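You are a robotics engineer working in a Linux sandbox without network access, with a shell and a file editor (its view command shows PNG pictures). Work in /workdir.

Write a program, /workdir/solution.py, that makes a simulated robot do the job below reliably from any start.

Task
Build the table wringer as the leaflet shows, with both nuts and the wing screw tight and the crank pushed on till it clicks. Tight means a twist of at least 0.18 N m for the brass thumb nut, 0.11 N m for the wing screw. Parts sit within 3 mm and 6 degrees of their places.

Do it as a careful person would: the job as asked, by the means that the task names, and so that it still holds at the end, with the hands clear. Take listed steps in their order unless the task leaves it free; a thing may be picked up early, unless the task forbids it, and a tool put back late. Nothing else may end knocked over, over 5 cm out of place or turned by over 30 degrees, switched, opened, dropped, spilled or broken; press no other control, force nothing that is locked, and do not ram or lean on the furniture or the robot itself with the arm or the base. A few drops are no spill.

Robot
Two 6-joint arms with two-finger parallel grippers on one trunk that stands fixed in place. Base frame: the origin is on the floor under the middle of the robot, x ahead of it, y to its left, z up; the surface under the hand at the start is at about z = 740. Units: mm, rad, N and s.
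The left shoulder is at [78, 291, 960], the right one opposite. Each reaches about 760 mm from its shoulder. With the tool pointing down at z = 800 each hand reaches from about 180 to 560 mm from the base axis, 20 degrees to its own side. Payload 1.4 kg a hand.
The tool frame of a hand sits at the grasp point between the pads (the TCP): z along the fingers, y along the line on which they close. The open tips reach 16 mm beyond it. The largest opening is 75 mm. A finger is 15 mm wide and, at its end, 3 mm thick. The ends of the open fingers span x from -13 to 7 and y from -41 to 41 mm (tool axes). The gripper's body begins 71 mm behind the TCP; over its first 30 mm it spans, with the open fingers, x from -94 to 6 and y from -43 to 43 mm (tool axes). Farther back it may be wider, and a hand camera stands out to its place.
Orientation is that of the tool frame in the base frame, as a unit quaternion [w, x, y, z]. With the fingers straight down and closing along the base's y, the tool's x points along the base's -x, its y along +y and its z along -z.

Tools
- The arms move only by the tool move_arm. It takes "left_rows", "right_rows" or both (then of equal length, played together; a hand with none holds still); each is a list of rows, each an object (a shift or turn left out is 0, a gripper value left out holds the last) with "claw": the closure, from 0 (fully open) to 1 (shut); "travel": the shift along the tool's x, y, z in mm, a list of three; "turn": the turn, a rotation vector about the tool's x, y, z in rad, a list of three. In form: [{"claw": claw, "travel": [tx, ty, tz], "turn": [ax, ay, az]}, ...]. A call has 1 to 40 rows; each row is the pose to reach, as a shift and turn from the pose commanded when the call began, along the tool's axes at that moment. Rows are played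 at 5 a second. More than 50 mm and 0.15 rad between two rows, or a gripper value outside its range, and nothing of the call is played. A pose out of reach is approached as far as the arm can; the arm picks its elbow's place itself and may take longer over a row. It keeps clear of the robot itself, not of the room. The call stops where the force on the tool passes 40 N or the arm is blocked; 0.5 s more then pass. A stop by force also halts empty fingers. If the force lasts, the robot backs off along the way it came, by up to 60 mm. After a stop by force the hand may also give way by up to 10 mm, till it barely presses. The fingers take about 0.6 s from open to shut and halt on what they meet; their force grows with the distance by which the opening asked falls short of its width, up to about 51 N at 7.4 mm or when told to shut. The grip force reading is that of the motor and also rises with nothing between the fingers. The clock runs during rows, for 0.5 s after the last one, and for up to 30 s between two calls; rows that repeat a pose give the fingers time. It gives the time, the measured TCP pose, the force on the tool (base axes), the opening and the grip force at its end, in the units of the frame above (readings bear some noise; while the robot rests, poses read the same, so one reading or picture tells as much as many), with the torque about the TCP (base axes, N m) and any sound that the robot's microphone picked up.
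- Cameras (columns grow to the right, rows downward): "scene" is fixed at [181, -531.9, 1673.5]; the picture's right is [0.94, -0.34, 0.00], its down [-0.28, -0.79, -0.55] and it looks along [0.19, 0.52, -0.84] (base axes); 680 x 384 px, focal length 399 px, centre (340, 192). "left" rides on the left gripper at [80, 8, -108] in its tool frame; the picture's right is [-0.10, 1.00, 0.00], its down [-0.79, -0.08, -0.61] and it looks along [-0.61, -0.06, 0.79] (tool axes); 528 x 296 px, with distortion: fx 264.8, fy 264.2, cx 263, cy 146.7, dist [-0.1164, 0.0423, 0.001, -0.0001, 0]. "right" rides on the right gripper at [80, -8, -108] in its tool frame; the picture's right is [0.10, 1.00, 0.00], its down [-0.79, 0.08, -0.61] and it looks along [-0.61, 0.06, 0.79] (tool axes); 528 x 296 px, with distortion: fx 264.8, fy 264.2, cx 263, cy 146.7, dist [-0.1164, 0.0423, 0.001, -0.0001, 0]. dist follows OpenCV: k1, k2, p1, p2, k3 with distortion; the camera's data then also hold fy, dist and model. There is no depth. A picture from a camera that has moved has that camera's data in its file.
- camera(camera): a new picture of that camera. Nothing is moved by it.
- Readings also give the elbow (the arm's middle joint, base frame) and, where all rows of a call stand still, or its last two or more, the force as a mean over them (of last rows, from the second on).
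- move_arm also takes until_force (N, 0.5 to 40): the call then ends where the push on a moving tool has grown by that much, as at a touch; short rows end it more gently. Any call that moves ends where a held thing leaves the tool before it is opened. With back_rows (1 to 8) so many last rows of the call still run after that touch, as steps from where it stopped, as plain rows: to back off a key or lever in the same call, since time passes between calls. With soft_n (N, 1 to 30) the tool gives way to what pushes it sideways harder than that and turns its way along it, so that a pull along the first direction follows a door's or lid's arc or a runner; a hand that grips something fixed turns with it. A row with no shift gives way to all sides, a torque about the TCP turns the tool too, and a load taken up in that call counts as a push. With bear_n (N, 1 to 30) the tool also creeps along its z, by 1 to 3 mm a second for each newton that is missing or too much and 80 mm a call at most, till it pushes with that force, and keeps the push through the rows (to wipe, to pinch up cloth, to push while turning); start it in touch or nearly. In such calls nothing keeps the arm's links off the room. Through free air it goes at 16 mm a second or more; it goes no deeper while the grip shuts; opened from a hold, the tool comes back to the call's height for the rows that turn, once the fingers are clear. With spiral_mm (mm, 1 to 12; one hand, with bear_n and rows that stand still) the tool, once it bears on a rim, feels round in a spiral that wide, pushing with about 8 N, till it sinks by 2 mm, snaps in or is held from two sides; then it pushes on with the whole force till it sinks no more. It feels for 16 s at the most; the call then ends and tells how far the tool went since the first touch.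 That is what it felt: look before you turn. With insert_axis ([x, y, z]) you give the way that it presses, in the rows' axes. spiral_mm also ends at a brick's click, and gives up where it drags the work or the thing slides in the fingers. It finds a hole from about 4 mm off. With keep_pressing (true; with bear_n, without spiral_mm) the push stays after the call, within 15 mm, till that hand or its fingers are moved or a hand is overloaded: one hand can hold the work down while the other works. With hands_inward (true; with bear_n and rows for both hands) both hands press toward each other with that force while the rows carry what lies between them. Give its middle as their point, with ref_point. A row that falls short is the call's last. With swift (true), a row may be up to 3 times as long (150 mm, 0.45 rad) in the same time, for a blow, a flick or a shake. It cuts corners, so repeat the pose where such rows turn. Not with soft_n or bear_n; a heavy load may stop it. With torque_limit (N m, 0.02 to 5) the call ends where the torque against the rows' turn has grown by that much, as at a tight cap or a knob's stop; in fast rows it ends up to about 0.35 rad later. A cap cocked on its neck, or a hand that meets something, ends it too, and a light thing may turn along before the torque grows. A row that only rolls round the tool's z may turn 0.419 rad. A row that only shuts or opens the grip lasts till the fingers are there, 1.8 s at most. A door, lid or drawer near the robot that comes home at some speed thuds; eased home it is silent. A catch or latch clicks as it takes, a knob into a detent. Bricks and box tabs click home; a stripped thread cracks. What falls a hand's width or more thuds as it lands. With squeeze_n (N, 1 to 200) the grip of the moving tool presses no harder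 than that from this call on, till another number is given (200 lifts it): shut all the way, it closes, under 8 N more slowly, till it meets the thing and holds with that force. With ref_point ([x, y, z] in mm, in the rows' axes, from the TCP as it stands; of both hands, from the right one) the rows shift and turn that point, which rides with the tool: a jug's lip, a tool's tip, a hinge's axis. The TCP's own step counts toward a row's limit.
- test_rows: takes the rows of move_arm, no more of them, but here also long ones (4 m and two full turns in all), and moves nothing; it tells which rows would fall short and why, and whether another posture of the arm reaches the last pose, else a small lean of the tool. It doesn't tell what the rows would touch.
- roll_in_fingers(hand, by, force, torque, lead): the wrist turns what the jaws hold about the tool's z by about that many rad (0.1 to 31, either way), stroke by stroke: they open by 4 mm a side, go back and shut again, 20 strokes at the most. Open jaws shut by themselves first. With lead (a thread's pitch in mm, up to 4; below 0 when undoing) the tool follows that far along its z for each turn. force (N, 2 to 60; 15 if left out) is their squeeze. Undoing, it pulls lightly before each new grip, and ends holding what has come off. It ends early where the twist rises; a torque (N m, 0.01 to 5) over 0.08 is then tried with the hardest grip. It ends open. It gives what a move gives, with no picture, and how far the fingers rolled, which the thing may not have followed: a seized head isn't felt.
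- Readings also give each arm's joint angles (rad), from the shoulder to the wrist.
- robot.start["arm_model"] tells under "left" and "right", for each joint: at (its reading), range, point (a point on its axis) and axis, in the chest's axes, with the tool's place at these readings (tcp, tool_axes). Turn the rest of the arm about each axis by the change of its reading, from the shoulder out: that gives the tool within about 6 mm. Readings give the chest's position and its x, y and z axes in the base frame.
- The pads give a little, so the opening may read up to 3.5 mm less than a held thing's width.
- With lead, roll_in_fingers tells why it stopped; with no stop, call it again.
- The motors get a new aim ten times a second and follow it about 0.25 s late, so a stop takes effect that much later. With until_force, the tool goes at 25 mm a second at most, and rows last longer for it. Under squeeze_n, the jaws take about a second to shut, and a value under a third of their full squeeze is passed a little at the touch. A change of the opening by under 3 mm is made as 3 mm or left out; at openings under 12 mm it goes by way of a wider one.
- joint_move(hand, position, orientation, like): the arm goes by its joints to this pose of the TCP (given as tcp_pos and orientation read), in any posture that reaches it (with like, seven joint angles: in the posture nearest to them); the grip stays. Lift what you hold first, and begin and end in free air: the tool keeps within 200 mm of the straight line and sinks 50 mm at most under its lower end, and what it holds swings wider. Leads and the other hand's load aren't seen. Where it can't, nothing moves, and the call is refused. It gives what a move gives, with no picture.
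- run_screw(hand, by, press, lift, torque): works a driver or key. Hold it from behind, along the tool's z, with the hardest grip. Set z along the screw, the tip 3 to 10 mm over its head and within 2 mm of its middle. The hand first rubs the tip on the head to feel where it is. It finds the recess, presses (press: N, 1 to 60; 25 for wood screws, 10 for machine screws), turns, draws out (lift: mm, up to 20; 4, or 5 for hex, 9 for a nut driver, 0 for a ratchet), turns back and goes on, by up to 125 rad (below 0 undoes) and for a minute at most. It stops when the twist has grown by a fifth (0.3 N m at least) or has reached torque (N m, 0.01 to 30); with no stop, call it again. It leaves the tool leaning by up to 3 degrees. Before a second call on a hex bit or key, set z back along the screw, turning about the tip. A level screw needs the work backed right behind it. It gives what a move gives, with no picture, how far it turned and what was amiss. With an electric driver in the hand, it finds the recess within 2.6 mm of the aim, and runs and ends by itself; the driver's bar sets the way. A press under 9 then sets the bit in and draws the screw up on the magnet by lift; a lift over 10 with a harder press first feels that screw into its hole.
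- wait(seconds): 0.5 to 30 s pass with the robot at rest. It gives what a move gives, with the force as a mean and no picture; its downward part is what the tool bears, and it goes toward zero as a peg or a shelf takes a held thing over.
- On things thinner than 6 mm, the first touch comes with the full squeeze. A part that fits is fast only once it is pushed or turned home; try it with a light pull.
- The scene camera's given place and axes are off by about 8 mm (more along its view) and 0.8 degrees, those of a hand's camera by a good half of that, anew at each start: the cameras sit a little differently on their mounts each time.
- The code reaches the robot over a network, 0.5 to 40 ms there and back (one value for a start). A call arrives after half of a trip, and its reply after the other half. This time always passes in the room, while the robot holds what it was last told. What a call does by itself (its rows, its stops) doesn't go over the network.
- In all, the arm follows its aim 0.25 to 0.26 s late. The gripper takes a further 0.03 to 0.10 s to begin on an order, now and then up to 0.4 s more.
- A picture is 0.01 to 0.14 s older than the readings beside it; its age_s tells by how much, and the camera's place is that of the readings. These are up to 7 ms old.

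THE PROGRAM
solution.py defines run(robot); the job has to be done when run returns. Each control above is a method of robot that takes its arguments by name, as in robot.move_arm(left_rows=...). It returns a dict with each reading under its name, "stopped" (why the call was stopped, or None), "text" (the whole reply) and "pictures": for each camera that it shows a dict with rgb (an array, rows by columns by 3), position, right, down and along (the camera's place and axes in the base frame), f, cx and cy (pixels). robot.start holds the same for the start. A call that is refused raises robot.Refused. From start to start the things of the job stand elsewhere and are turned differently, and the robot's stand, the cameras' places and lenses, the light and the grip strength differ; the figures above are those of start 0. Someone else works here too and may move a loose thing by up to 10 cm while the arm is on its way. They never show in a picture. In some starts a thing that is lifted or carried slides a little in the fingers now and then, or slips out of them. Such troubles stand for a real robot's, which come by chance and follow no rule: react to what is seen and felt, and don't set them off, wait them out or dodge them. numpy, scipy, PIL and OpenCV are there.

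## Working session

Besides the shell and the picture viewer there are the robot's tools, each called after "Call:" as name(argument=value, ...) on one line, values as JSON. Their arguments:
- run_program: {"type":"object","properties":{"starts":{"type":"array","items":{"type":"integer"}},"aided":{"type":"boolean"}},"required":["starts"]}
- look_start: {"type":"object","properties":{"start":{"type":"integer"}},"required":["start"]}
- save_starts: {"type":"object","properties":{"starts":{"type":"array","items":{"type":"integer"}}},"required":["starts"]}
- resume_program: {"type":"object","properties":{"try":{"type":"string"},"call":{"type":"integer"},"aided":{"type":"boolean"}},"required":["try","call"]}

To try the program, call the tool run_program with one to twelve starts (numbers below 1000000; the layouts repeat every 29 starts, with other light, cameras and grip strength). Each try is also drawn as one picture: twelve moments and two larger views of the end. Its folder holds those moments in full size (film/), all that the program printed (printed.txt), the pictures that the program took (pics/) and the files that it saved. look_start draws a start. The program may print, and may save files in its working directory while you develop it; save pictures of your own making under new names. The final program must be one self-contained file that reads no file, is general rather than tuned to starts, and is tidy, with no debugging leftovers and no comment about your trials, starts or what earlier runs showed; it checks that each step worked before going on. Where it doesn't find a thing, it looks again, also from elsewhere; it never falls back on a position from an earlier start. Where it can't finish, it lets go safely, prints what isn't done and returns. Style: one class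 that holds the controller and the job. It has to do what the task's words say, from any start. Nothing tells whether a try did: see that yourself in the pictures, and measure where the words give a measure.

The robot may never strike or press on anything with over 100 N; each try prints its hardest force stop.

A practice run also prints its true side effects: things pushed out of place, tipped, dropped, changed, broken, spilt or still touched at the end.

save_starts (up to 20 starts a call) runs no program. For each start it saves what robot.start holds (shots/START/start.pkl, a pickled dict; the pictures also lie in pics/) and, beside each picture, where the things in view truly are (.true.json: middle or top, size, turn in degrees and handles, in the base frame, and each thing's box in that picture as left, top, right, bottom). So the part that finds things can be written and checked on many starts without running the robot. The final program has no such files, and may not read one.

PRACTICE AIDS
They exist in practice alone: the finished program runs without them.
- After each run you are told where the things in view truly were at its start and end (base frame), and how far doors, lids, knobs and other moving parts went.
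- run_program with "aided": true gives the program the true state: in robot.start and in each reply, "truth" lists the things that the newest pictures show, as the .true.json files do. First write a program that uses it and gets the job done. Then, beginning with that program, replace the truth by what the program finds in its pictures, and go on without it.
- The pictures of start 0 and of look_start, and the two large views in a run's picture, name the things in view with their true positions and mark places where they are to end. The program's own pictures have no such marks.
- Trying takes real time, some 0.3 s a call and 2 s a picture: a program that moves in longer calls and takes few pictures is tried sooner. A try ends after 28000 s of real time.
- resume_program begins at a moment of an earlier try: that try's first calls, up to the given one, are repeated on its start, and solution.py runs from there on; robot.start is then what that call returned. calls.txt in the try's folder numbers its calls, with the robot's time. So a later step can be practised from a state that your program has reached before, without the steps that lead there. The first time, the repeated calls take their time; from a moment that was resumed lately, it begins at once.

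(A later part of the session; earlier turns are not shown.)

```bash
cd /workdir; cat src/g_filter.py src/h_find.py src/i_motion.py
```

```text
class Wringer:
    """The controller of both arms, and the job."""

    def __init__(self, robot):
        self.robot, self.reply = robot, robot.start
        count = len(ARM_SPREAD)
        self.cov = np.diag(np.tile(ARM_SPREAD ** 2, 2))
        self.arm_slot = {"left": slice(0, count), "right": slice(count, 2 * count)}
        self.errors = {hand: ARM_USUAL.copy() for hand in HANDS}
        self.seen_at = {hand: np.zeros(6) for hand in HANDS}
        self.order = {hand: self.reading(hand) for hand in HANDS}
        self.opening = dict.fromkeys(HANDS, OPEN)
        self.load = dict.fromkeys(HANDS)
        self.mount, self.given, self.lens = {}, {}, {}
        self.things, self.frame, self.table = [], None, None
        self.random = np.random.default_rng(0)

    # -- what is known: the errors of the arms and the places of the things --------------------

    def add_thing(self, kind, pose, spread=(8.0, 0.1)):
        thing = thing_at(kind, pose)
        thing.slot = len(self.cov)
        self.cov = np.pad(self.cov, (0, 3))
        self.things.append(thing)
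        self.doubt(thing, *spread)
        return thing

    def doubt(self, thing, mm, rad):
        """Keeps the thing's pose as a guess that is only this good."""
        slot = slice(thing.slot, thing.slot + 3)
        self.cov[slot] = self.cov[:, slot] = 0
        self.cov[slot, slot] = np.diag([mm ** 2, mm ** 2, rad ** 2])

    def follows(self, things):
        """How the filter's state changes when these things shift and turn with the frame."""
        G = np.zeros((len(self.cov), 3))
        for thing in things:
            x, y = (thing.pose - self.frame.pose)[:2, 3]
            G[thing.slot:thing.slot + 3] = (1, 0, -y), (0, 1, x), (0, 0, 1)
        return G

    def loosen(self, thing, mm, rad):
        """Allows for a thing having moved a little; the frame takes its parts along."""
        if thing is self.frame:
            G = self.follows([t for t in self.things if t.seat or t is thing])
        else:
            G = np.eye(len(self.cov))[:, thing.slot:thing.slot + 3]
        self.cov += G * np.square((mm, mm, rad)) @ G.T

    def attach(self, thing, spot, pose):
        """From now on a part's place is known as well as the frame's, but for its play."""
        thing.seat, thing.pose = spot, pose
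        self.doubt(thing, 0, 0)
        A = np.eye(len(self.cov))
        A[:, self.frame.slot:self.frame.slot + 3] += self.follows([thing])
        self.cov = A @ self.cov @ A.T
        self.loosen(thing, 0.8, 0.8 / thing.model.radius)

    def forget_local(self, hand, q):
        """The local part of an arm's error holds only near the posture where it was seen."""
        keep = np.exp(-norm(q - self.seen_at[hand]) / 0.5)
        self.seen_at[hand] = q
        rows = np.arange(len(self.cov))[self.arm_slot[hand]][LOCAL]
        self.errors[hand][LOCAL] *= keep
        self.cov[rows] *= keep
        self.cov[:, rows] *= keep
        self.cov[rows, rows] += (1 - keep ** 2) * ARM_SPREAD[LOCAL] ** 2

    def eye(self, pic):
        return true_tool(pic.hand, pic.q, self.errors[pic.hand]) @ self.mount[pic.hand]

    def expect(self, pic, thing):
        """The thing's pose in the camera's axes, and its derivative by the filter's state."""
        self.forget_local(pic.hand, pic.q)
        nudges = 1e-3 * ARM_SPREAD
        errors = self.errors[pic.hand] + np.r_[[0 * nudges], np.diag(nudges)]
        T = inv(true_tool(pic.hand, pic.q, errors) @ self.mount[pic.hand]) @ thing.pose
        H = np.zeros((6, len(self.cov)))
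        H[:, self.arm_slot[pic.hand]] = untwist(inv(T[0]) @ T[1:]).T / nudges
        H[:3, thing.slot:thing.slot + 2] = thing.pose[:2, :3].T
        H[3:, thing.slot + 2] = thing.pose[2, :3]
        return T[0], H

    def occluders(self, pic, thing):
        back = inv(self.eye(pic))
        others = [(o.model, back @ o.pose) for o in self.things
                  if o is not thing and not o.hand and not o.lost]
        load = self.load[pic.hand]
        if load and load is not thing:
            others.append((load.model, inv(self.mount[pic.hand]) @ load.held))
        return others

    def measure(self, pic, thing, start=None, least=0.55):
        """Fits a resting thing in a picture; a good fit goes into the filter."""
        expected, H = self.expect(pic, thing)
        sight = inv(expected)[:3, 3] - thing.model.middle
        floor = np.diag([0.12 ** 2] * 3 + [(0.08 * DEG) ** 2] * 3)
        floor[:3, :3] += np.outer(sight, sight) * 0.003 ** 2
        spread = H @ self.cov @ H.T + floor
        blur = np.sqrt(np.trace(spread[:3, :3]) + np.trace(spread[3:, 3:]) * thing.model.radius ** 2 / 3)
        reach = np.clip(1.5 * blur * pic.focal[0] / norm(sight), 3, 10 if start is None else 6)
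        reaches = [r for r in (reach, 0.55 * reach) if r > 2.5] + [2.5]
        fit = fit_edges(pic, thing.model, expected, spread, self.occluders(pic, thing), start, reaches)
        miss = untwist(inv(expected) @ fit.T)
        fit.surprise = miss @ np.linalg.solve(spread, miss)
        fit.good = fit.share >= least and fit.count >= 12 and fit.surprise < 60
        if fit.good:
            damp = np.linalg.inv(2 * np.eye(6) + fit.info @ floor)
            info, pull = damp @ fit.info, damp @ (fit.info + np.linalg.inv(spread)) @ miss
            gain = self.cov @ H.T @ np.linalg.inv(np.eye(6) + info @ (spread - floor))
            self.cov -= gain @ info @ H @ self.cov
            self.cov = (self.cov + self.cov.T) / 2
            self.correct(gain @ pull)
        return fit

    def correct(self, change):
        for hand in HANDS:
            self.errors[hand] += change[self.arm_slot[hand]]
        for thing in self.things:
            dx, dy, turn = change[thing.slot:thing.slot + 3]
            thing.pose = shift(dx, dy, 0) @ about(thing.pose[:3, 3], spin("z", turn)) @ thing.pose

    # -- finding things by their colours and shapes ---------------------------------------------

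    def on_level(self, pic, pixels, z):
        """The points at height z that pixels show."""
        eye = self.eye(pic)
        rays = ray(pic, pixels) @ eye[:3, :3].T
        return eye[:3, 3] + rays * (z - eye[2, 3]) / np.minimum(rays[..., 2:], -1e-3)

    def free_pixels(self, pic, but=None):
        """The pixels that neither the hand nor a known thing explains."""
        if pic.odds is None:
            coarse = np.stack(np.meshgrid(*(np.arange(4, n, 8) for n in pic.size)), -1)
            points = self.on_level(pic, coarse, TABLE)
            inside = (abs(points[..., 0] - 470) < 230) & (abs(points[..., 1]) < 560)
            ground = cv2.resize(inside.astype("u1"), tuple(pic.size), interpolation=cv2.INTER_NEAREST)
            pic.odds = colour_odds(pic, (ground > 0) & ~pic.hidden)
        taken = np.zeros(pic.hidden.shape, "u1")
        for model, T in self.occluders(pic, but):
            if but is None or (model is not SHAPES["cradle"] and norm(apply(T, model.middle)) < norm(
                    apply(inv(self.eye(pic)) @ but.pose, but.model.middle)) + 30):
                image, origin = paint(pic, model, T)
                taken |= cut_out((image >= 0).astype("u1"), -origin, taken.shape)
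        return (~pic.hidden & (cv2.dilate(taken, np.ones((3, 3))) == 0)).astype("f4")

    def slide(self, pic, free, kind, poses, window):
        """The best of some poses, moved along the table to where the thing's colours are."""
        model, eye = SHAPES[kind], self.eye(pic)
        matches = [match_colours(pic, free, model, inv(eye) @ pose, window) for pose in poses]
        best = int(np.argmax([m.gain for m in matches]))
        match, middle = matches[best], apply(poses[best], model.middle)
        target = self.on_level(pic, project(pic, apply(match.T, model.middle)), middle[2])
        match.pose = shift(target - middle) @ poses[best]
        return match

    def guesses(self, pic, free, kind, tried):
        """Poses at which a thing of this kind may lie, from the patches of its colour."""
        model, folds, eye = SHAPES[kind], FOLDS.get(kind, 2), self.eye(pic)
        lying = LYING.get(kind, np.eye(4))
        middle = apply(lying, model.middle)
        stuff = "hole" if kind == "collar" else model.stuffs[0]
        mask = ((pic.odds[stuff] > 0.3) & (free > 0)).astype("u1")
        if kind != "collar":
            mask = cv2.morphologyEx(mask, cv2.MORPH_CLOSE, np.ones((3 if model.radius < 200 else 15,) * 2))
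        _, _, stats, centres = cv2.connectedComponentsWithStats(mask)
        for area, centre in zip(stats[1:, cv2.CC_STAT_AREA], centres[1:]):
            point = self.on_level(pic, centre, TABLE + 0.6 * middle[2])
            if area < 6 or not (110 < point[0] < 900 and abs(point[1]) < 760):
                continue
            place = shift(point[0], point[1], TABLE)
            image, _ = paint(pic, model, inv(eye) @ place @ shift(-middle * (1, 1, 0)) @ lying)
            ratio = area / max((model.stuffs[image] == stuff).sum(), 1)
            if not 0.2 < ratio < (8 if kind == "collar" else 3) or any(
                    norm(point[:2] - old) < 0.35 * model.radius for old in tried):
                continue
            step = np.clip(10 / model.radius, 10 * DEG, 20 * DEG)
            yaws = np.arange(0, 2 * np.pi / folds - 0.01, step) if folds else np.zeros(1)
            if kind == "leaflet":
                yaws = np.arange(-2, 3) * step
            scale = pic.focal[0] / norm(point - eye[:3, 3])
            match = self.slide(pic, free, kind, place @ spin("z", yaws) @ shift(-middle * (1, 1, 0))
                               @ lying, int(0.6 * model.radius * scale) + 3)
            for turns in ((-0.5, 0, 0.5), (-0.25, 0, 0.25)) if folds else ():
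                poses = about(apply(match.pose, model.middle), spin("z", np.multiply(turns, step)))
                match = self.slide(pic, free, kind, poses @ match.pose, 6)
            if match.colour > (0 if kind == "collar" else 0.25) and match.sight > 0.3:
                if match.sight > 0.85:
                    tried.append(point[:2])
                yield match.pose

    def judge(self, kind, pose, views):
        """How well a thing at this pose agrees with all pictures, and a bettered pose."""
        model, merits, weights, poses = SHAPES[kind], [], [], []
        for pic, free in views:
            back = inv(self.eye(pic))
            middle = apply(back @ pose, model.middle)
            if middle[2] < 50 or (abs(project(pic, middle) - pic.centre) > pic.centre + 60).any():
                continue
            scale = pic.focal[0] / norm(middle)
            match = self.slide(pic, free, kind, [pose], int(8 * scale) + 2)
            if match.sight < (0.7 if model.radius < 40 else 0.3):
                continue
            R = pose[:3, :3]
            spread = np.zeros((6, 6))
            spread[:3, :3] = R.T @ np.diag([9, 9, 0.5]) @ R
            spread[3:, 3:] = R.T @ np.diag([3e-5, 3e-5, 0.01]) @ R
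            fit = fit_edges(pic, model, back @ match.pose, spread, self.occluders(pic, None),
                            reaches=(2.5,) if model.radius < 40 else (5, 2.5))
            merits.append(fit.share + 0.3 * min(match.colour + 0.6 * (kind == "collar"), 1.3))
            weights.append((scale * match.sight) ** 3)
            turn = yaw_of(inv(back) @ fit.T @ inv(pose))
            centre = apply(inv(back) @ fit.T, model.middle)
            poses.append(shift((centre - apply(pose, model.middle)) * (1, 1, 0))
                         @ about(apply(pose, model.middle), spin("z", turn)) @ pose)
        if not merits:
            return 0, pose
        best = np.argmax(np.multiply(merits, weights))
        return (np.dot(merits, weights) + 0.6 * 0.03) / (sum(weights) + 0.03), poses[best]

    def find(self, wanted, pics, thorough):
        """Looks for things ({kind: number}) in pictures; gives (kind, pose) of those it finds."""
        views = [(pic, self.free_pixels(pic)) for pic in pics]
        rated = []
        for kind in wanted:
            tried, judged = [], []
            for pose in [pose for view in views
                         for pose in self.guesses(*view, kind, [] if thorough else tried)]:
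                if not any(self.same(kind, pose, old, 6, 0.15) for old in judged):
                    judged.append(pose)
                    rated.append((*self.judge(kind, pose, views), kind))
        found = []
        for merit, pose, kind in sorted(rated, key=lambda r: -r[0]):
            middle = apply(pose, SHAPES[kind].middle)
            others = found + [(t.kind, t.pose) for t in self.things if not (t.hand or t.lost)]
            crowded = any(distance(SHAPES[k], apply(inv(T), [middle]))[0] < 7
                          or (k == kind and norm(middle - apply(T, SHAPES[k].middle)) < 25)
                          for k, T in others if k != "cradle" or "roller" not in kind)
            if (merit > (0.85 if SHAPES[kind].radius < 60 else 0.7) and not crowded
                    and sum(k == kind for k, _ in found) < wanted[kind]):
                found.append((kind, pose))
        return found

    @staticmethod
    def same(kind, A, B, mm, rad):
        folds = FOLDS.get(kind, 2)
        turn = wrap(yaw_of(A @ inv(B)), 2 * np.pi / folds) if folds else 0
        return norm(A[:3, 3] - B[:3, 3]) < mm and abs(turn) < rad

    def locate(self, pic, thing, least=0.55, insist=False):
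        """Measures a thing; where its place in the picture is unsure, its colours lead the way."""
        expected, H = self.expect(pic, thing)
        middle = apply(expected, thing.model.middle)
        if middle[2] < 30 or not in_view(pic, apply(expected, thing.model.points[::5])).any():
            return Record(good=False, count=0, share=0)
        sigma = np.sqrt(np.trace(H[:3] @ self.cov @ H[:3].T)) * pic.focal[0] / norm(middle)
        start = None
        if sigma > 3:
            free, start = self.free_pixels(pic, thing), expected
            for window in (int(min(2.5 * sigma, 70)), 6):
                start = match_colours(pic, free, thing.model, start, window).T
        fit = self.measure(pic, thing, start, least)
        if not fit.good and fit.count and insist:
            x, y, turn = grid(*[np.arange(-9, 9.1, 1.5)] * 2, np.arange(-6, 6.1, 2) / thing.model.radius)
            motions = inv(thing.pose) @ shift(x, y, 0) @ about(thing.pose[:3, 3], spin("z", turn))
            spread = np.diag([1] * 3 + [1e-4] * 3)
            start = seek(pic, thing.model, expected, motions @ thing.pose, spread,
                         self.occluders(pic, thing)).T
            self.loosen(thing, 3, 2 / thing.model.radius)
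            fit = self.measure(pic, thing, start, least)
        return fit

    # -- moving: an order is a pose as the motors read it, all other poses are true ones --------

    def call(self, control, **arguments):
        self.reply = getattr(self.robot, control)(**arguments)
        return self.reply

    def reading(self, hand):
        T = shift(self.reply[hand + "_tcp_pos"])
        T[:3, :3] = Rotation.from_quat(np.roll(self.reply[hand + "_orientation"], -1)).as_matrix()
        return T

    def width(self, hand):
        return self.reply[hand + "_width"]

    def truly(self, hand, order):
        return true_tool(hand, inverse(hand, order)[0], self.errors[hand])

    def tool(self, hand):
        return self.truly(hand, self.reading(hand))

    def aim(self, hand, T, rounds=3):
        """The order that brings the tool to a pose."""
        order = T
        for _ in range(rounds):
            q = inverse(hand, order)[0]
            order = T @ inv(true_tool(hand, q, self.errors[hand])) @ forward(hand, q)
        return order

    def reach(self, hand, T):
        return inverse(hand, self.aim(hand, T, 1))[1]

    def play(self, hand, orders, opening=None, hold=2, **options):
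        """Plays orders as rows; tells whether they ran to their end."""
        orders = list(orders) + [orders[-1]] * hold
        while orders:
            steps = untwist(inv(self.order[hand]) @ np.array(orders[:40]))
            count = int(np.argmax(np.r_[norm(steps[:, 3:]) > 2.3, True]))
            rows = [{"travel": v[:3].tolist(), "turn": v[3:].tolist()} for v in steps[:count]]
            if opening is not None:
                self.opening[hand] = opening
                rows[0]["claw"] = float(1 - opening / OPEN)
            if self.call("move_arm", **{hand + "_rows": rows}, **options)["stopped"]:
                self.order[hand] = self.reading(hand)
                if self.load[hand] and "left the tool" in self.reply["stopped"]:
                    self.lose(hand)
                return False
            self.order[hand], orders = orders[count - 1], orders[count:]
        return True

    def lose(self, hand):
        """Notes that a thing has fallen from the fingers."""
        thing = self.load[hand]
        thing.pose, thing.hand, thing.lost = self.tool(hand) @ thing.held, None, True
        self.load[hand] = None
        raise Setback(f"the {thing.kind} slipped from the fingers")

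    def line(self, start, orders, step):
        """Rows from one order through others, at most `step` apart."""
        rows = [start]
        for order, mm in zip(orders, np.broadcast_to(step, len(orders))):
            v = untwist(inv(rows[-1]) @ order)
            count = max(norm(v[:3]) / mm, norm(v[3:]) / min(0.11, mm / 120), 1)
            rows += list(between(rows[-1], order, int(np.ceil(count))))
        return rows[1:]

    def move(self, hand, poses, step=25.0, **options):
        """Goes straight through one or more poses."""
        orders = self.aim(hand, np.reshape(poses, (-1, 4, 4)))
        return self.play(hand, self.line(self.order[hand], orders, step), **options)

    def settle(self, hand):
        """In free air the reading tells where the order truly leads."""
        self.order[hand] = between(self.order[hand], self.reading(hand), 2)[0]

    def relax(self, hand):
        """Takes the strain out of an arm that holds something fixed."""
        self.play(hand, self.line(self.order[hand], [shift(0, 0, -1) @ self.reading(hand)], 6))

    def set_fingers(self, hand, opening, **options):
        self.play(hand, [self.order[hand]], float(np.clip(opening, 0, OPEN)), hold=1, **options)

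    def look(self, hand):
        pic = picture(self.robot.camera(camera=hand)["pictures"][hand])
        pic.hand, pic.q = hand, inverse(hand, pic.given @ inv(self.given[hand]))[0]
        pic.hidden = hand_mask(pic, self.mount[hand], self.width(hand))
        return pic

    # -- clearance and paths --------------------------------------------------------------------

    def balls(self, hand, tools, opening):
        """The centres (for each tool pose) and the radii of the balls round a hand and its arm."""
        own, frames = hand_balls(hand, round(opening)), links(hand, inverse(hand, tools)[0])
        arm = np.stack([apply(frames[link], centre) for link, centre, _ in ARM_BALLS], -2)
        return (np.concatenate([apply(tools, own[:, :3]), arm], -2),
                np.r_[own[:, 3], [radius for *_, radius in ARM_BALLS]])

    def gaps(self, points, but=()):
        """How far points (in groups) are from the things on the table."""
        gap = np.full(points.shape[:-1], FAR)
        low, high = points.min(-2), points.max(-2)
        for thing in self.things:
            if thing.hand or thing.lost or any(thing is other for other in but):
                continue
            corners = apply(thing.pose, thing.model.corners)
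            a, b = corners.min(0) - FAR, corners.max(0) + FAR
            rows = np.flatnonzero(((high > a) & (low < b)).all(-1))
            i, j = np.nonzero(((points[rows] > a) & (points[rows] < b)).all(-1))
            near = rows[i], j
            gap[near] = np.minimum(gap[near], distance(thing.model, apply(inv(thing.pose), points[near])))
        return gap

    def clearance(self, hand, tools, opening, but=(), load=None, alone=False):
        """The least gap round the hand, and what it holds, at each of a stack of poses."""
        centres, radii = self.balls(hand, tools, opening)
        if load:
            skin = apply(load.held, load.model.points[::len(load.model.points) // 120 + 1])
            centres = np.concatenate([centres, apply(tools, skin)], 1)
            radii = np.r_[radii, np.zeros(len(skin))]
        x, y, z = np.moveaxis(centres, -1, 0)
        body = np.min([np.maximum(np.maximum(x - 163, z - 862), abs(y) - 490), np.hypot(x - 30, y) - 70,
                       np.maximum(np.hypot(x - 60, abs(y) - 300) - 75, z - 1040)], 0)
        camera = apply(inv(links(hand, inverse(hand, tools)[0])[0]) @ tools, (87, 0, -117))
        floor = (z - radii).min(1) - TABLE
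        gap = np.min([(self.gaps(centres, but) - radii).min(1), 3 * (body - radii).min(1),
                      2 * (norm(camera[:, :2]) - 65), floor + 5 * np.clip(floor - 1, 0, 1)], 0)
        if alone:
            return gap
        others, sizes = self.balls(OTHER[hand], self.tool(OTHER[hand]), OPEN)
        others = others[sizes > 20][None, :, None] - centres[:, None, radii > 20]
        return np.minimum(gap, (norm(others) - 115).min((1, 2)))

    def route(self, hand, goal, wanted):
        """Rows on a clear way to a pose, or None. Two trees of paths grow till they meet."""
        load = self.load[hand]
        opening = self.width(hand) if load else self.opening[hand]
        ends = np.array([self.truly(hand, self.order[hand]), goal])
        room = self.clearance(hand, ends, opening, load=load)
        start, end = inverse(hand, np.array([self.order[hand], self.aim(hand, goal)]))[0]

        def extend(a, b):
            q = np.linspace(a, b, int(joint_span(a, b) / 18) + 2)[1:]
            tools = true_tool(hand, q, self.errors[hand])
            gap = self.clearance(hand, tools, opening, load=load)
            away = norm(tools[:, None, :3, 3] - ends[:, :3, 3])
            clear = gap >= np.minimum((np.minimum(room, 12) - 2 + 0.15 * away).min(1), wanted)
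            return Record(q=q[:np.argmin(np.r_[clear, False])], gap=gap, whole=clear.all())

        trees, path = ([[start]], [[end]]), [start, end] if extend(start, end).whole else None
        for turn, target in enumerate(self.postures(hand, start, end) if path is None else ()):
            for tree in trees[::1 - 2 * (turn % 2)]:
                chain = tree[np.argmin(joint_span(np.array([c[-1] for c in tree]), target))]
                grown = extend(chain[-1], target)
                if not len(grown.q):
                    break
                target = grown.q[-1 if grown.whole else len(grown.q) * 2 // 3]
                tree.append(chain + [target])
            else:
                if grown.whole:
                    path = trees[0][-1] + trees[1][-1][-2::-1]
                    break
        if path is None:
            return None
        for _ in range(24 * (len(path) > 2)):
            i, j = sorted(self.random.choice(len(path) - 1, 2, replace=False))
            a, b = (path[k] + (path[k + 1] - path[k]) * self.random.random() for k in (i, j))
            if extend(a, b).whole:
                path = path[:i + 1] + [a, b] + path[j + 1:]
        q = np.concatenate([[start]] + [np.linspace(a, b, int(joint_span(a, b) / 12) + 2)[1:]
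                                        for a, b in zip(path, path[1:])])
        return self.pace(hand, q, self.clearance(hand, true_tool(hand, q, self.errors[hand]),
                                                 opening, load=load))

    def postures(self, hand, start, end, count=300):
        """Random joint angles above the way between two postures, the first ones near to it."""
        share = np.clip(self.random.uniform(-0.4, 1.4, (count, 1)), 0, 1)
        spread = np.minimum(0.4 + np.arange(count) / 80, 1.6)[:, None]
        noise = self.random.normal(size=(count, 6)) * spread * (40, 40, 0, 0.2, 0.2, 0.35)
        noise[:, 2] = self.random.uniform(20, 260, count)
        q = inverse(hand, shift(noise[:, :3]) @ forward(hand, start + share * (end - start))
                    @ twist(noise * (0, 0, 0, 1, 1, 1)))[0]
        q[:, 3] = np.minimum(q[:, 3], 1.45)
        return q[inverse(hand, forward(hand, q))[1] > 0.05]

    @staticmethod
    def pace(hand, q, gap):
        """Spreads rows over a path of joint angles, the closer the less room there is."""
        tools = forward(hand, q)
        v = untwist(inv(tools[:-1]) @ tools[1:])
        step = np.clip(1.3 * np.minimum(gap[1:], gap[:-1]), 12, 44)
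        rows = np.r_[0, np.cumsum(np.maximum(norm(v[:, :3]) / step, norm(v[:, 3:]) / 0.1) + 1e-6)]
        at = np.linspace(0, rows[-1], int(rows[-1]) + 2)[1:]
        return forward(hand, np.stack([np.interp(at, rows, joint) for joint in q.T], 1))

    def travel(self, hand, goal, opening=None):
        """Goes to a pose in free air; the other hand makes room first."""
        if norm(self.reading(OTHER[hand])[:3, 3] - PARKED[OTHER[hand]][:3, 3]) > 60:
            self.go(OTHER[hand], PARKED[OTHER[hand]])
        self.go(hand, goal, opening)

    def go(self, hand, goal, opening=None):
        """The fingers narrow as the hand sets out, and widen only once it is there."""
        narrow = None if opening is None else min(opening, self.opening[hand])
        self.opening[hand] = self.opening[hand] if narrow is None else narrow
        for wanted in (20, 12, 6):
            rows = self.route(hand, goal, wanted)
            if rows is not None:
                break
        else:
            raise Setback(f"the {hand} hand finds no clear way")
        if not self.play(hand, self.line(self.order[hand], rows, 48), narrow, 2 * (narrow == opening)):
            raise Setback(f"the {hand} hand was stopped: {self.reply['stopped']}")
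        if narrow != opening:
            self.set_fingers(hand, opening)
```

```bash
cd /workdir; cat src/j_plan.py src/k_survey.py
```

```text
    # -- choosing grips, and ways to bring a part from one place to another ---------------------

    @staticmethod
    def resting(thing, pose, cost=0.0):
        """A place from which a thing is lifted, or on which it is set down."""
        poses = pose @ ALIKE.get(thing.kind, HALF_TURNS)
        return Record(pose=pose, poses=poses, ends=poses, cost=cost, costs=np.zeros(len(poses)),
                      way=np.outer((0, 15, 35, 55), (0, 0, 1)), slack=10, allowed=True, rated=None)

    def seating(self, spot):
        """The place of a part in the frame."""
        pose, axis = self.frame.pose @ spot.pose, self.frame.pose[:3, :3] @ spot.axis
        turns = {"screw": ANY_TURN, "crank": spin("x", np.arange(24) * 15 * DEG)}.get(
            spot.kind, ALIKE.get(spot.kind, HALF_TURNS))
        k, drop = grid(range(len(turns)), spot.drops)
        ends = pose @ turns[k]
        way = np.outer(np.linspace(0, spot.free, int(spot.free / 18) + 2), axis)
        allowed = abs(GRIPS["screw"].tilts) <= 50 if spot.kind == "screw" else True
        return Record(pose=pose, poses=shift(np.outer(drop, axis)) @ ends, ends=ends, cost=0.0,
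                      costs=drop / 30, way=way, slack=6, allowed=allowed, rated=None)

    @staticmethod
    def backed(tools, mm):
        """Tool poses drawn back upward, as far as that is square to the fingers' closing."""
        across = tools[..., :3, 1]
        return shift(mm * unit((0, 0, 1) - across * across[..., 2:])) @ tools

    def rate(self, thing, place, exact=True):
        """Finds what each grip costs at a place, for each hand, and in which of its poses."""
        grip, kept = GRIPS[thing.kind], (thing.pose, thing.hand)
        thing.pose, thing.hand = place.pose, None
        drop = norm(place.poses[:, :3, 3] - place.ends[:, :3, 3])[:, None]
        share = np.maximum(1 - drop / np.maximum(norm(place.way), 1e-6), 0)
        tools = (shift(share[..., None] * place.way) @ place.poses[:, None])[:, None] @ grip.poses[:, None]
        costs = []
        for hand in HANDS:
            ends = np.stack([tools[:, :, 0], tools[:, :, -1], self.backed(tools[:, :, 0], 35)])
            margin = self.reach(hand, ends).min(0)
            cost = np.where((margin > 0.04) & place.allowed, place.costs[:, None] + grip.costs / 2
                            + 2 * np.maximum(1 - margin / 0.2, 0) ** 2, np.inf)
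            if exact:
                self.add_clearance(hand, thing, tools, cost, grip.width + place.slack)
            else:
                low = apply(tools[:, :, 0], hand_balls(hand, round(grip.width))[::3, :3])[..., 2].min(-1)
                cost[low < TABLE + 2] = np.inf
            costs.append(cost)
        thing.pose, thing.hand = kept
        place.rated, place.best, place.exact = np.min(costs, 1), np.argmin(costs, 1), exact
        return place

    def add_clearance(self, hand, thing, tools, cost, opening):
        """Adds a cost for lack of room, wherever that may decide between the poses of a grip."""
        done = np.zeros(cost.shape, bool)
        while True:
            best = cost.argmin(0), np.arange(cost.shape[1])
            todo = ~done[best] & np.isfinite(cost[best])
            if not todo.any():
                return
            pick = best[0][todo], best[1][todo]
            paths = np.concatenate([tools[pick], *(self.backed(tools[pick][:, :1], mm)
                                                   for mm in (15, 35))], 1)
            gap = self.clearance(hand, paths[:, 0], opening, [thing], alone=True)
            gap[self.clearance(hand, paths[:, 0], opening, alone=True) < 1] = 0
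            clear = gap > 1.5
            if clear.any():
                rest = self.clearance(hand, paths[clear, 1:].reshape(-1, 4, 4), opening, [thing], alone=True)
                gap[clear] = np.minimum(gap[clear], rest.reshape(clear.sum(), -1).min(1))
            cost[pick] += np.where(gap > 1.5, 3 * np.maximum(1 - gap / 7, 0) ** 2, np.inf)
            done[pick] = True

    def pick_cost(self, thing):
        return self.rate(thing, self.resting(thing, thing.pose)).rated.min()

    def rough_hold(self, thing):
        """The best of the rough holds on a thing, as a hand and a tool pose; None if there is none."""
        holds, best = TUGS.get(thing.kind), (np.inf, None)
        for hand in HANDS if holds else ():
            tools = thing.pose @ inv(LYING.get(thing.kind, np.eye(4))) @ holds.poses
            margin = self.reach(hand, np.stack([tools, self.backed(tools, 35)])).min(0)
            costs = np.where(margin > 0.01, holds.costs + 4 * np.maximum(1 - margin / 0.15, 0) ** 2, np.inf)
            order = np.argsort(costs)[:np.isfinite(costs).sum()]
            for chunk in np.array_split(order, len(order) // 100 + 1):
                if len(chunk) and costs[chunk[0]] < best[0]:
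                    gap = np.min([self.clearance(hand, self.backed(tools[chunk], mm), holds.width, alone=True)
                                  for mm in (0, 15, 35)], 0)
                    cost = costs[chunk] + np.where(gap > 1, 2 * np.maximum(1 - gap / 7, 0) ** 2, np.inf)
                    if cost.min() < best[0]:
                        best = cost.min(), (hand, tools[chunk[cost.argmin()]])
        return best[1]

    def handy(self, thing):
        """Whether a hand can get hold of a thing in some way."""
        return np.isfinite(self.pick_cost(thing)) or self.rough_hold(thing) is not None

    def tug_way(self, thing, hand, tool, lift):
        """The shift along the table that brings a roughly held thing to the best place."""
        length, heading = grid(np.arange(30, 241, 30), np.arange(24) * 15 * DEG)
        ways = np.c_[length * np.cos(heading), length * np.sin(heading), 0 * length]
        steps = shift(ways[:, None] * np.r_[1:7, 6][:, None] / 6 + np.outer(np.arange(7) < 6, (0, 0, lift)))
        skin = apply(thing.pose, thing.model.points[::len(thing.model.points) // 60 + 1])
        room = self.gaps(apply(steps, skin).reshape(-1, len(skin), 3), [thing]).min(1).reshape(-1, 7)
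        now = self.gaps(skin[None], [thing]).min()
        good = (room.min(1) > min(now - 2, 15)) & (room[:, -1] > 15)
        good &= apply_planes(self.table, apply(steps[:, -1], skin)).max(1) < -10
        good &= self.reach(hand, steps @ tool).min(1) > 0.01
        choices, kept = [], thing.pose
        spans = norm(apply(steps[:, -1] @ kept, thing.model.middle)[:, :2] - shoulder(hand)[:2])
        wish = np.maximum(abs(spans - 370) - 90, 0) / 25 + length / 150 - np.minimum(room[:, -1], 45) / 30
        for k in np.argsort(np.where(good, wish, np.inf))[:min(good.sum(), 25)]:
            if self.clearance(hand, steps[k] @ tool, TUGS[thing.kind].width, [thing], alone=True).min() > 1:
                thing.pose = steps[k, -1] @ kept
                choices.append((min(self.pick_cost(thing), 8) + wish[k], k))
        thing.pose = kept
        if not choices:
            raise Setback(f"there is no room to move the {thing.kind}")
        return ways[min(choices)[1]]

    def free_spots(self, thing, keep_clear=(), room=22):
        """Poses on the table where a thing has room, with the room that it has there."""
        folds = FOLDS.get(thing.kind, 2)
        turns = np.arange(0, 2 * np.pi / folds - 0.01, 30 * DEG) if folds else [0]
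        x, y, yaw = grid(np.arange(190, 640, 30), np.arange(-600, 601, 30), turns)
        lying = LYING.get(thing.kind, np.eye(4))
        poses = flat(x, y, yaw) @ shift(-apply(lying, thing.model.middle) * (1, 1, 0)) @ lying
        skin = apply(poses, thing.model.points[::len(thing.model.points) // 40 + 1])
        skin[..., 2] = TABLE + 8
        gap = np.minimum(self.gaps(skin, [thing]), 10 - apply_planes(self.table, skin)).min(1)
        for frames, zone in keep_clear:
            for frame in frames:
                gap = np.minimum(gap, outside(apply(inv(frame), skin), zone).min(1) - 5)
        return poses[gap > room], gap[gap > room]

    def perches(self, thing):
        """Places on top of the screw's holder, where a finger can get under a board's edge."""
        poses = self.all_of("holder")[0].pose @ spin("z", np.arange(4) * 90 * DEG) @ shift(0, 9, 37.5)
        gaps = self.gaps(apply(poses, thing.model.points[::8]), [thing] + self.all_of("holder"))
        return [self.resting(thing, pose, 0.5) for pose in poses[gaps.min(1) > 10]]

    def stopovers(self, thing):
        """Places on which a thing may be set down to be gripped anew."""
        poses, gap = self.free_spots(thing)
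        xy = apply(poses, thing.model.middle)[:, :2]
        spans = np.array([norm(xy - shoulder(hand)[:2]) for hand in HANDS])
        places, taken = [], np.zeros(len(poses), bool)
        for wish in (spans.max(0), abs(spans[0] - 330), abs(spans[1] - 330)) * 3:
            k = np.argmin(np.where(taken, np.inf, wish - 2 * np.minimum(gap, 45)))
            here = (norm(xy - xy[k]) < 1) & ~taken
            places += [self.resting(thing, pose, 0.5) for pose in poses[here]]
            taken |= norm(xy - xy[k]) < 50
        return places + (self.perches(thing) if thing.kind == "board" else [])

    def plan(self, thing, goal):
        """The legs (hand, grip, from, to) that bring a thing to a place at the least cost."""
        places = [self.rate(thing, self.resting(thing, thing.pose)), self.rate(thing, goal)]
        if not np.isfinite(goal.rated).any():
            raise Setback(f"the place of the {thing.kind} is out of reach")
        if (places[0].rated + goal.rated).min() > 4:
            places += [self.rate(thing, place, False) for place in self.stopovers(thing)]
        while True:
            rated = np.array([place.rated.ravel() + place.cost for place in places])
            legs = rated[:, None] + rated + 2
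            before = dijkstra(legs.min(-1), indices=0, return_predecessors=True)[1]
            if before[1] < 0:
                raise Setback(f"no grips lead the {thing.kind} to its place")
            chain = [1]
            while chain[0]:
                chain.insert(0, before[chain[0]])
            if all(places[k].exact for k in chain):
                break
            for k in chain:
                if not places[k].exact:
                    self.rate(thing, places[k])
        found = []
        for a, b in zip(chain, chain[1:]):
            side, k = np.unravel_index(legs[a, b].argmin(), goal.rated.shape)
            found.append(Record(hand=HANDS[side], grip=GRIPS[thing.kind].poses[k], cost=legs[a, b].min(),
                                start=places[a], first=places[a].best[side, k],
                                end=places[b], last=places[b].best[side, k]))
        return found

    # -- looking round --------------------------------------------------------------------------

    def learn_cameras(self):
        """Finds how each camera sits on its hand, from pictures of the fingers."""
        rows = {}
        for hand in HANDS:
            goal = pointing(hand, *VIEWS[0])
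            steps = untwist(inv(self.order[hand]) @ between(self.order[hand], goal, 12))
            rows[hand + "_rows"] = [{"travel": v[:3].tolist(), "turn": v[3:].tolist()} for v in steps]
            self.order[hand] = goal
        self.call("move_arm", **rows)
        shots = {hand: [] for hand in HANDS}
        for opening in (50, 25, 5):
            rows = [{"claw": 1 - opening / OPEN}] * 2
            self.call("move_arm", left_rows=rows, right_rows=rows)
            for hand in HANDS:
                pic = picture(self.robot.camera(camera=hand)["pictures"][hand])
                shots[hand].append((pic, self.width(hand), inv(self.reading(hand)) @ pic.given))
                self.opening[hand] = opening
        for hand in HANDS:
            given = np.array([shot[2] for shot in shots[hand]])
            self.given[hand] = given[0] @ twist(np.median(untwist(inv(given[0]) @ given), 0))
            self.mount[hand] = fit_mount(hand, [shot[:2] for shot in shots[hand]])[0]
            self.lens[hand] = shots[hand][0][0]

    def survey(self):
        """Finds the frame and all the other things."""
        pics = []
        for hand in HANDS:
            for view in VIEWS:
                self.go(hand, pointing(hand, *view))
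                pics.append(self.look(hand))
            self.go(hand, PARKED[hand])
        self.find_frame(pics)
        self.collect(pics)
        self.comb(np.exp(-((CELLS[:, 1] - self.frame.pose[1, 3] + 100) / 520) ** 4), pics, 14)
        self.table = np.array([self.table_edge(pics, side * DEG) for side in (90, 180, 270)])

    def table_edge(self, pics, side):
        """The first straight step in colour beyond the things on one side, as a plane."""
        corners = np.concatenate([apply(t.pose, t.model.corners) for t in self.things])
        turns = spin("z", side + np.arange(-4, 5) * DEG)
        local = apply(inv(turns), corners[corners[:, 0] < 650])
        out = local[..., 0].max(1)[:, None] + np.arange(-16, 320, 4)
        lengthwise = np.linspace(local[4, :, 1].min(), local[4, :, 1].max(), 16)
        points = np.stack(np.broadcast_arrays(out[..., None], lengthwise, TABLE), -1)
        steps = []
        for pic in pics:
            seen = apply(inv(self.eye(pic)) @ turns[:, None], points)
            tone = np.log(sample(pic.rgb, project(pic, seen)) + 8)
            tone[~in_view(pic, seen)] = np.nan
            steps.append(tone[:, 4:] - tone[:, :-4])
        steps = np.ma.masked_invalid(np.concatenate(steps, 2))
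        size = np.ma.median(abs(steps).max(-1), 2).filled(0) * (steps.count(2)[..., 0] > 8)
        first = np.argmax(size.max(0) > 0.22)
        size = (size * (size > 0.22))[:, first:first + 14]
        k, far = np.unravel_index(size.argmax(), size.shape)
        return np.r_[turns[k, :2, 0], 12 - out[k, first + far + 2]]

    def find_frame(self, pics):
        model, found = SHAPES["frame"], []
        for pic in pics:
            for pose in self.guesses(pic, self.free_pixels(pic), "frame", []):
                fit = fit_edges(pic, model, inv(self.eye(pic)) @ pose,
                                np.diag([225] * 3 + [0.0025, 0.0025, 0.01]), reaches=(8, 5, 3, 2.5))
                found.append(((fit.share - 0.7) * fit.count, pose, pic))
        found = sorted((f for f in found if f[0] > 0), key=lambda f: -f[0])
        if not found:
            raise Setback("the frame is not to be seen")
        self.frame = self.add_thing("frame", found[0][1], (25, 0.12))
        left = list({id(pic): pic for pic in [f[2] for f in found] + pics}.values())
        for rounds in range(2):
            left = [pic for pic in left if not self.locate(pic, self.frame, 0.65).good]
            self.face(self.frame, pics)

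    def face(self, thing, pics):
        """Turns a thing end for end if the pictures agree better with that."""
        poses = thing.pose @ HALF_TURNS
        votes = np.zeros(2)
        for pic, k in product(pics, (0, 1)):
            fit = fit_edges(pic, thing.model, inv(self.eye(pic)) @ poses[k],
                            np.diag([1] * 3 + [1e-4] * 3), self.occluders(pic, thing), reaches=(2.5,))
            votes[k] += (fit.share - 0.6) * fit.count
        thing.pose = poses[votes.argmax()]

    def missing(self, group):
        counts = {kind: count - sum(t.kind == kind and not t.lost for t in self.things)
                  for kind, count in group.items()}
        return {kind: count for kind, count in counts.items() if count > 0}

    def collect(self, pics):
        """Takes in those of the missing things that these pictures show."""
        for thorough, group in product((False, True) if len(pics) > 1 else (True,), GROUPS):
            wanted = self.missing(group)
            for kind, pose in self.find(wanted, pics, thorough) if wanted else ():
                thing = next((t for t in self.things if t.kind == kind and t.lost), None)
                thing = thing or self.add_thing(kind, pose)
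                thing.pose, thing.lost = pose, False
                self.doubt(thing, 6, 0.08)
                for pic in pics:
                    self.locate(pic, thing, 0.7)
                if kind == "wooden roller":
                    self.face(thing, pics)
        rollers = [t for t in self.things if "roller" in t.kind]
        if len(rollers) == 2 and not self.all_of("cradle"):
            x, y, _ = (rollers[0].pose[:3, 3] + rollers[1].pose[:3, 3]) / 2
            cradle = self.add_thing("cradle", flat(x, y, yaw_of(rollers[0].pose)), (4, 0.03))
            for pic in pics:
                self.locate(pic, cradle, 0.6)
            for roller in rollers:
                x, y, z = apply(inv(cradle.pose), roller.pose[:3, 3])
                turn = np.pi * (abs(yaw_of(inv(cradle.pose) @ roller.pose)) > 1.5)
                roller.pose = cradle.pose @ shift(x, 41 * np.sign(y), z) @ spin("z", turn)
                self.doubt(roller, 2, 0.02)

    def all_of(self, kind):
        return [thing for thing in self.things if thing.kind == kind]

    def sight(self, hand, eyes, points, exact=True):
        """How closely cameras at these poses see each of some points; 0 where it is hidden."""
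        lens = self.lens[hand]
        lens.hidden = hand_mask(lens, self.mount[hand], self.opening[hand])
        seen = apply(inv(eyes), points)
        inner = (abs(project(lens, seen) - lens.centre) < lens.centre - 22).all(-1)
        near = np.minimum(260 / norm(seen), 1.3) ** 2 * (in_view(lens, seen) & inner)
        for eye, row in zip(eyes, near) if exact else ():
            for thing in self.things:
                if not (thing.hand or thing.lost) and thing.model.radius > 60 and row.any():
                    back, shown = inv(thing.pose), np.flatnonzero(row)
                    start = apply(back, eye[:3, 3])
                    rays = apply(back, points[shown]) - start
                    row[shown] *= (1 - cast(thing.model, start, rays)[0]) * norm(rays) < 3
        return near

    def viewpoint(self, points, weights, hands=HANDS):
        """The hand and the pose from which some points are seen best."""
        best, count = (0, None, None), 500
        for hand in hands:
            targets = points[self.random.choice(len(points), count, p=weights / weights.sum())]
            yaw, tilt, lean, away = self.random.uniform((-2, -0.3, -0.4, 190), (2, 0.9, 0.4, 380),
                                                        (count, 4)).T
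            heading = np.arctan2(*(targets - shoulder(hand))[:, 1::-1].T)
            turns = (spin("z", heading) @ spin("y", -tilt) @ spin("x", lean) @ spin("z", yaw) @ DOWN)
            line = self.mount[hand][:3, 3] + np.outer(away, (-0.42, 0, 0.91))
            tools = shift(targets) @ turns @ shift(-line)
            tools = tools[self.reach(hand, tools) > 0.12]
            effort = 1 + norm(tools[:, :3, 3] - self.tool(hand)[:3, 3]) / 1500
            merit = self.sight(hand, tools @ self.mount[hand], points, False) @ weights / effort
            order = np.argsort(-merit)[:60]
            if len(order):
                order = order[self.clearance(hand, tools[order], self.opening[hand], alone=True) > 25][:16]
            for k in order:
                merit = self.sight(hand, tools[[k]] @ self.mount[hand], points)[0] @ weights / effort[k]
                best = max(best, (merit, hand, tools[k]), key=lambda b: b[0])
        return best[1:]

    def comb(self, weights, pics, tries):
        """Takes more pictures of the likely cells of the table till no part is missing."""
        def discount(pic):
            weights[:] *= np.exp(-2.5 * self.sight(pic.hand, self.eye(pic)[None], CELLS)[0])

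        weights *= self.gaps(CELLS[None])[0] > 8
        for pic in pics:
            discount(pic)
        for _ in range(tries):
            if not any(map(self.missing, GROUPS[1:])):
                return
            hand, tool = self.viewpoint(CELLS, weights)
            if hand:
                self.travel(hand, tool, 5)
                pics = pics[-16:] + [self.look(hand)]
                self.anchor(pics[-1])
                self.collect(pics[-1:])
                discount(pics[-1])
        lacking = [kind for group in GROUPS[1:] for kind in self.missing(group)]
        if lacking:
            raise Setback("not found: " + ", ".join(lacking))

    def anchor(self, pic):
        """Corrects the arm's errors by the frame and its beam; tells whether either shows."""
        marks = [self.frame] + [thing for thing in self.all_of("beam") if thing.seat]
        return any([self.locate(pic, thing, 0.6).good for thing in marks])
```

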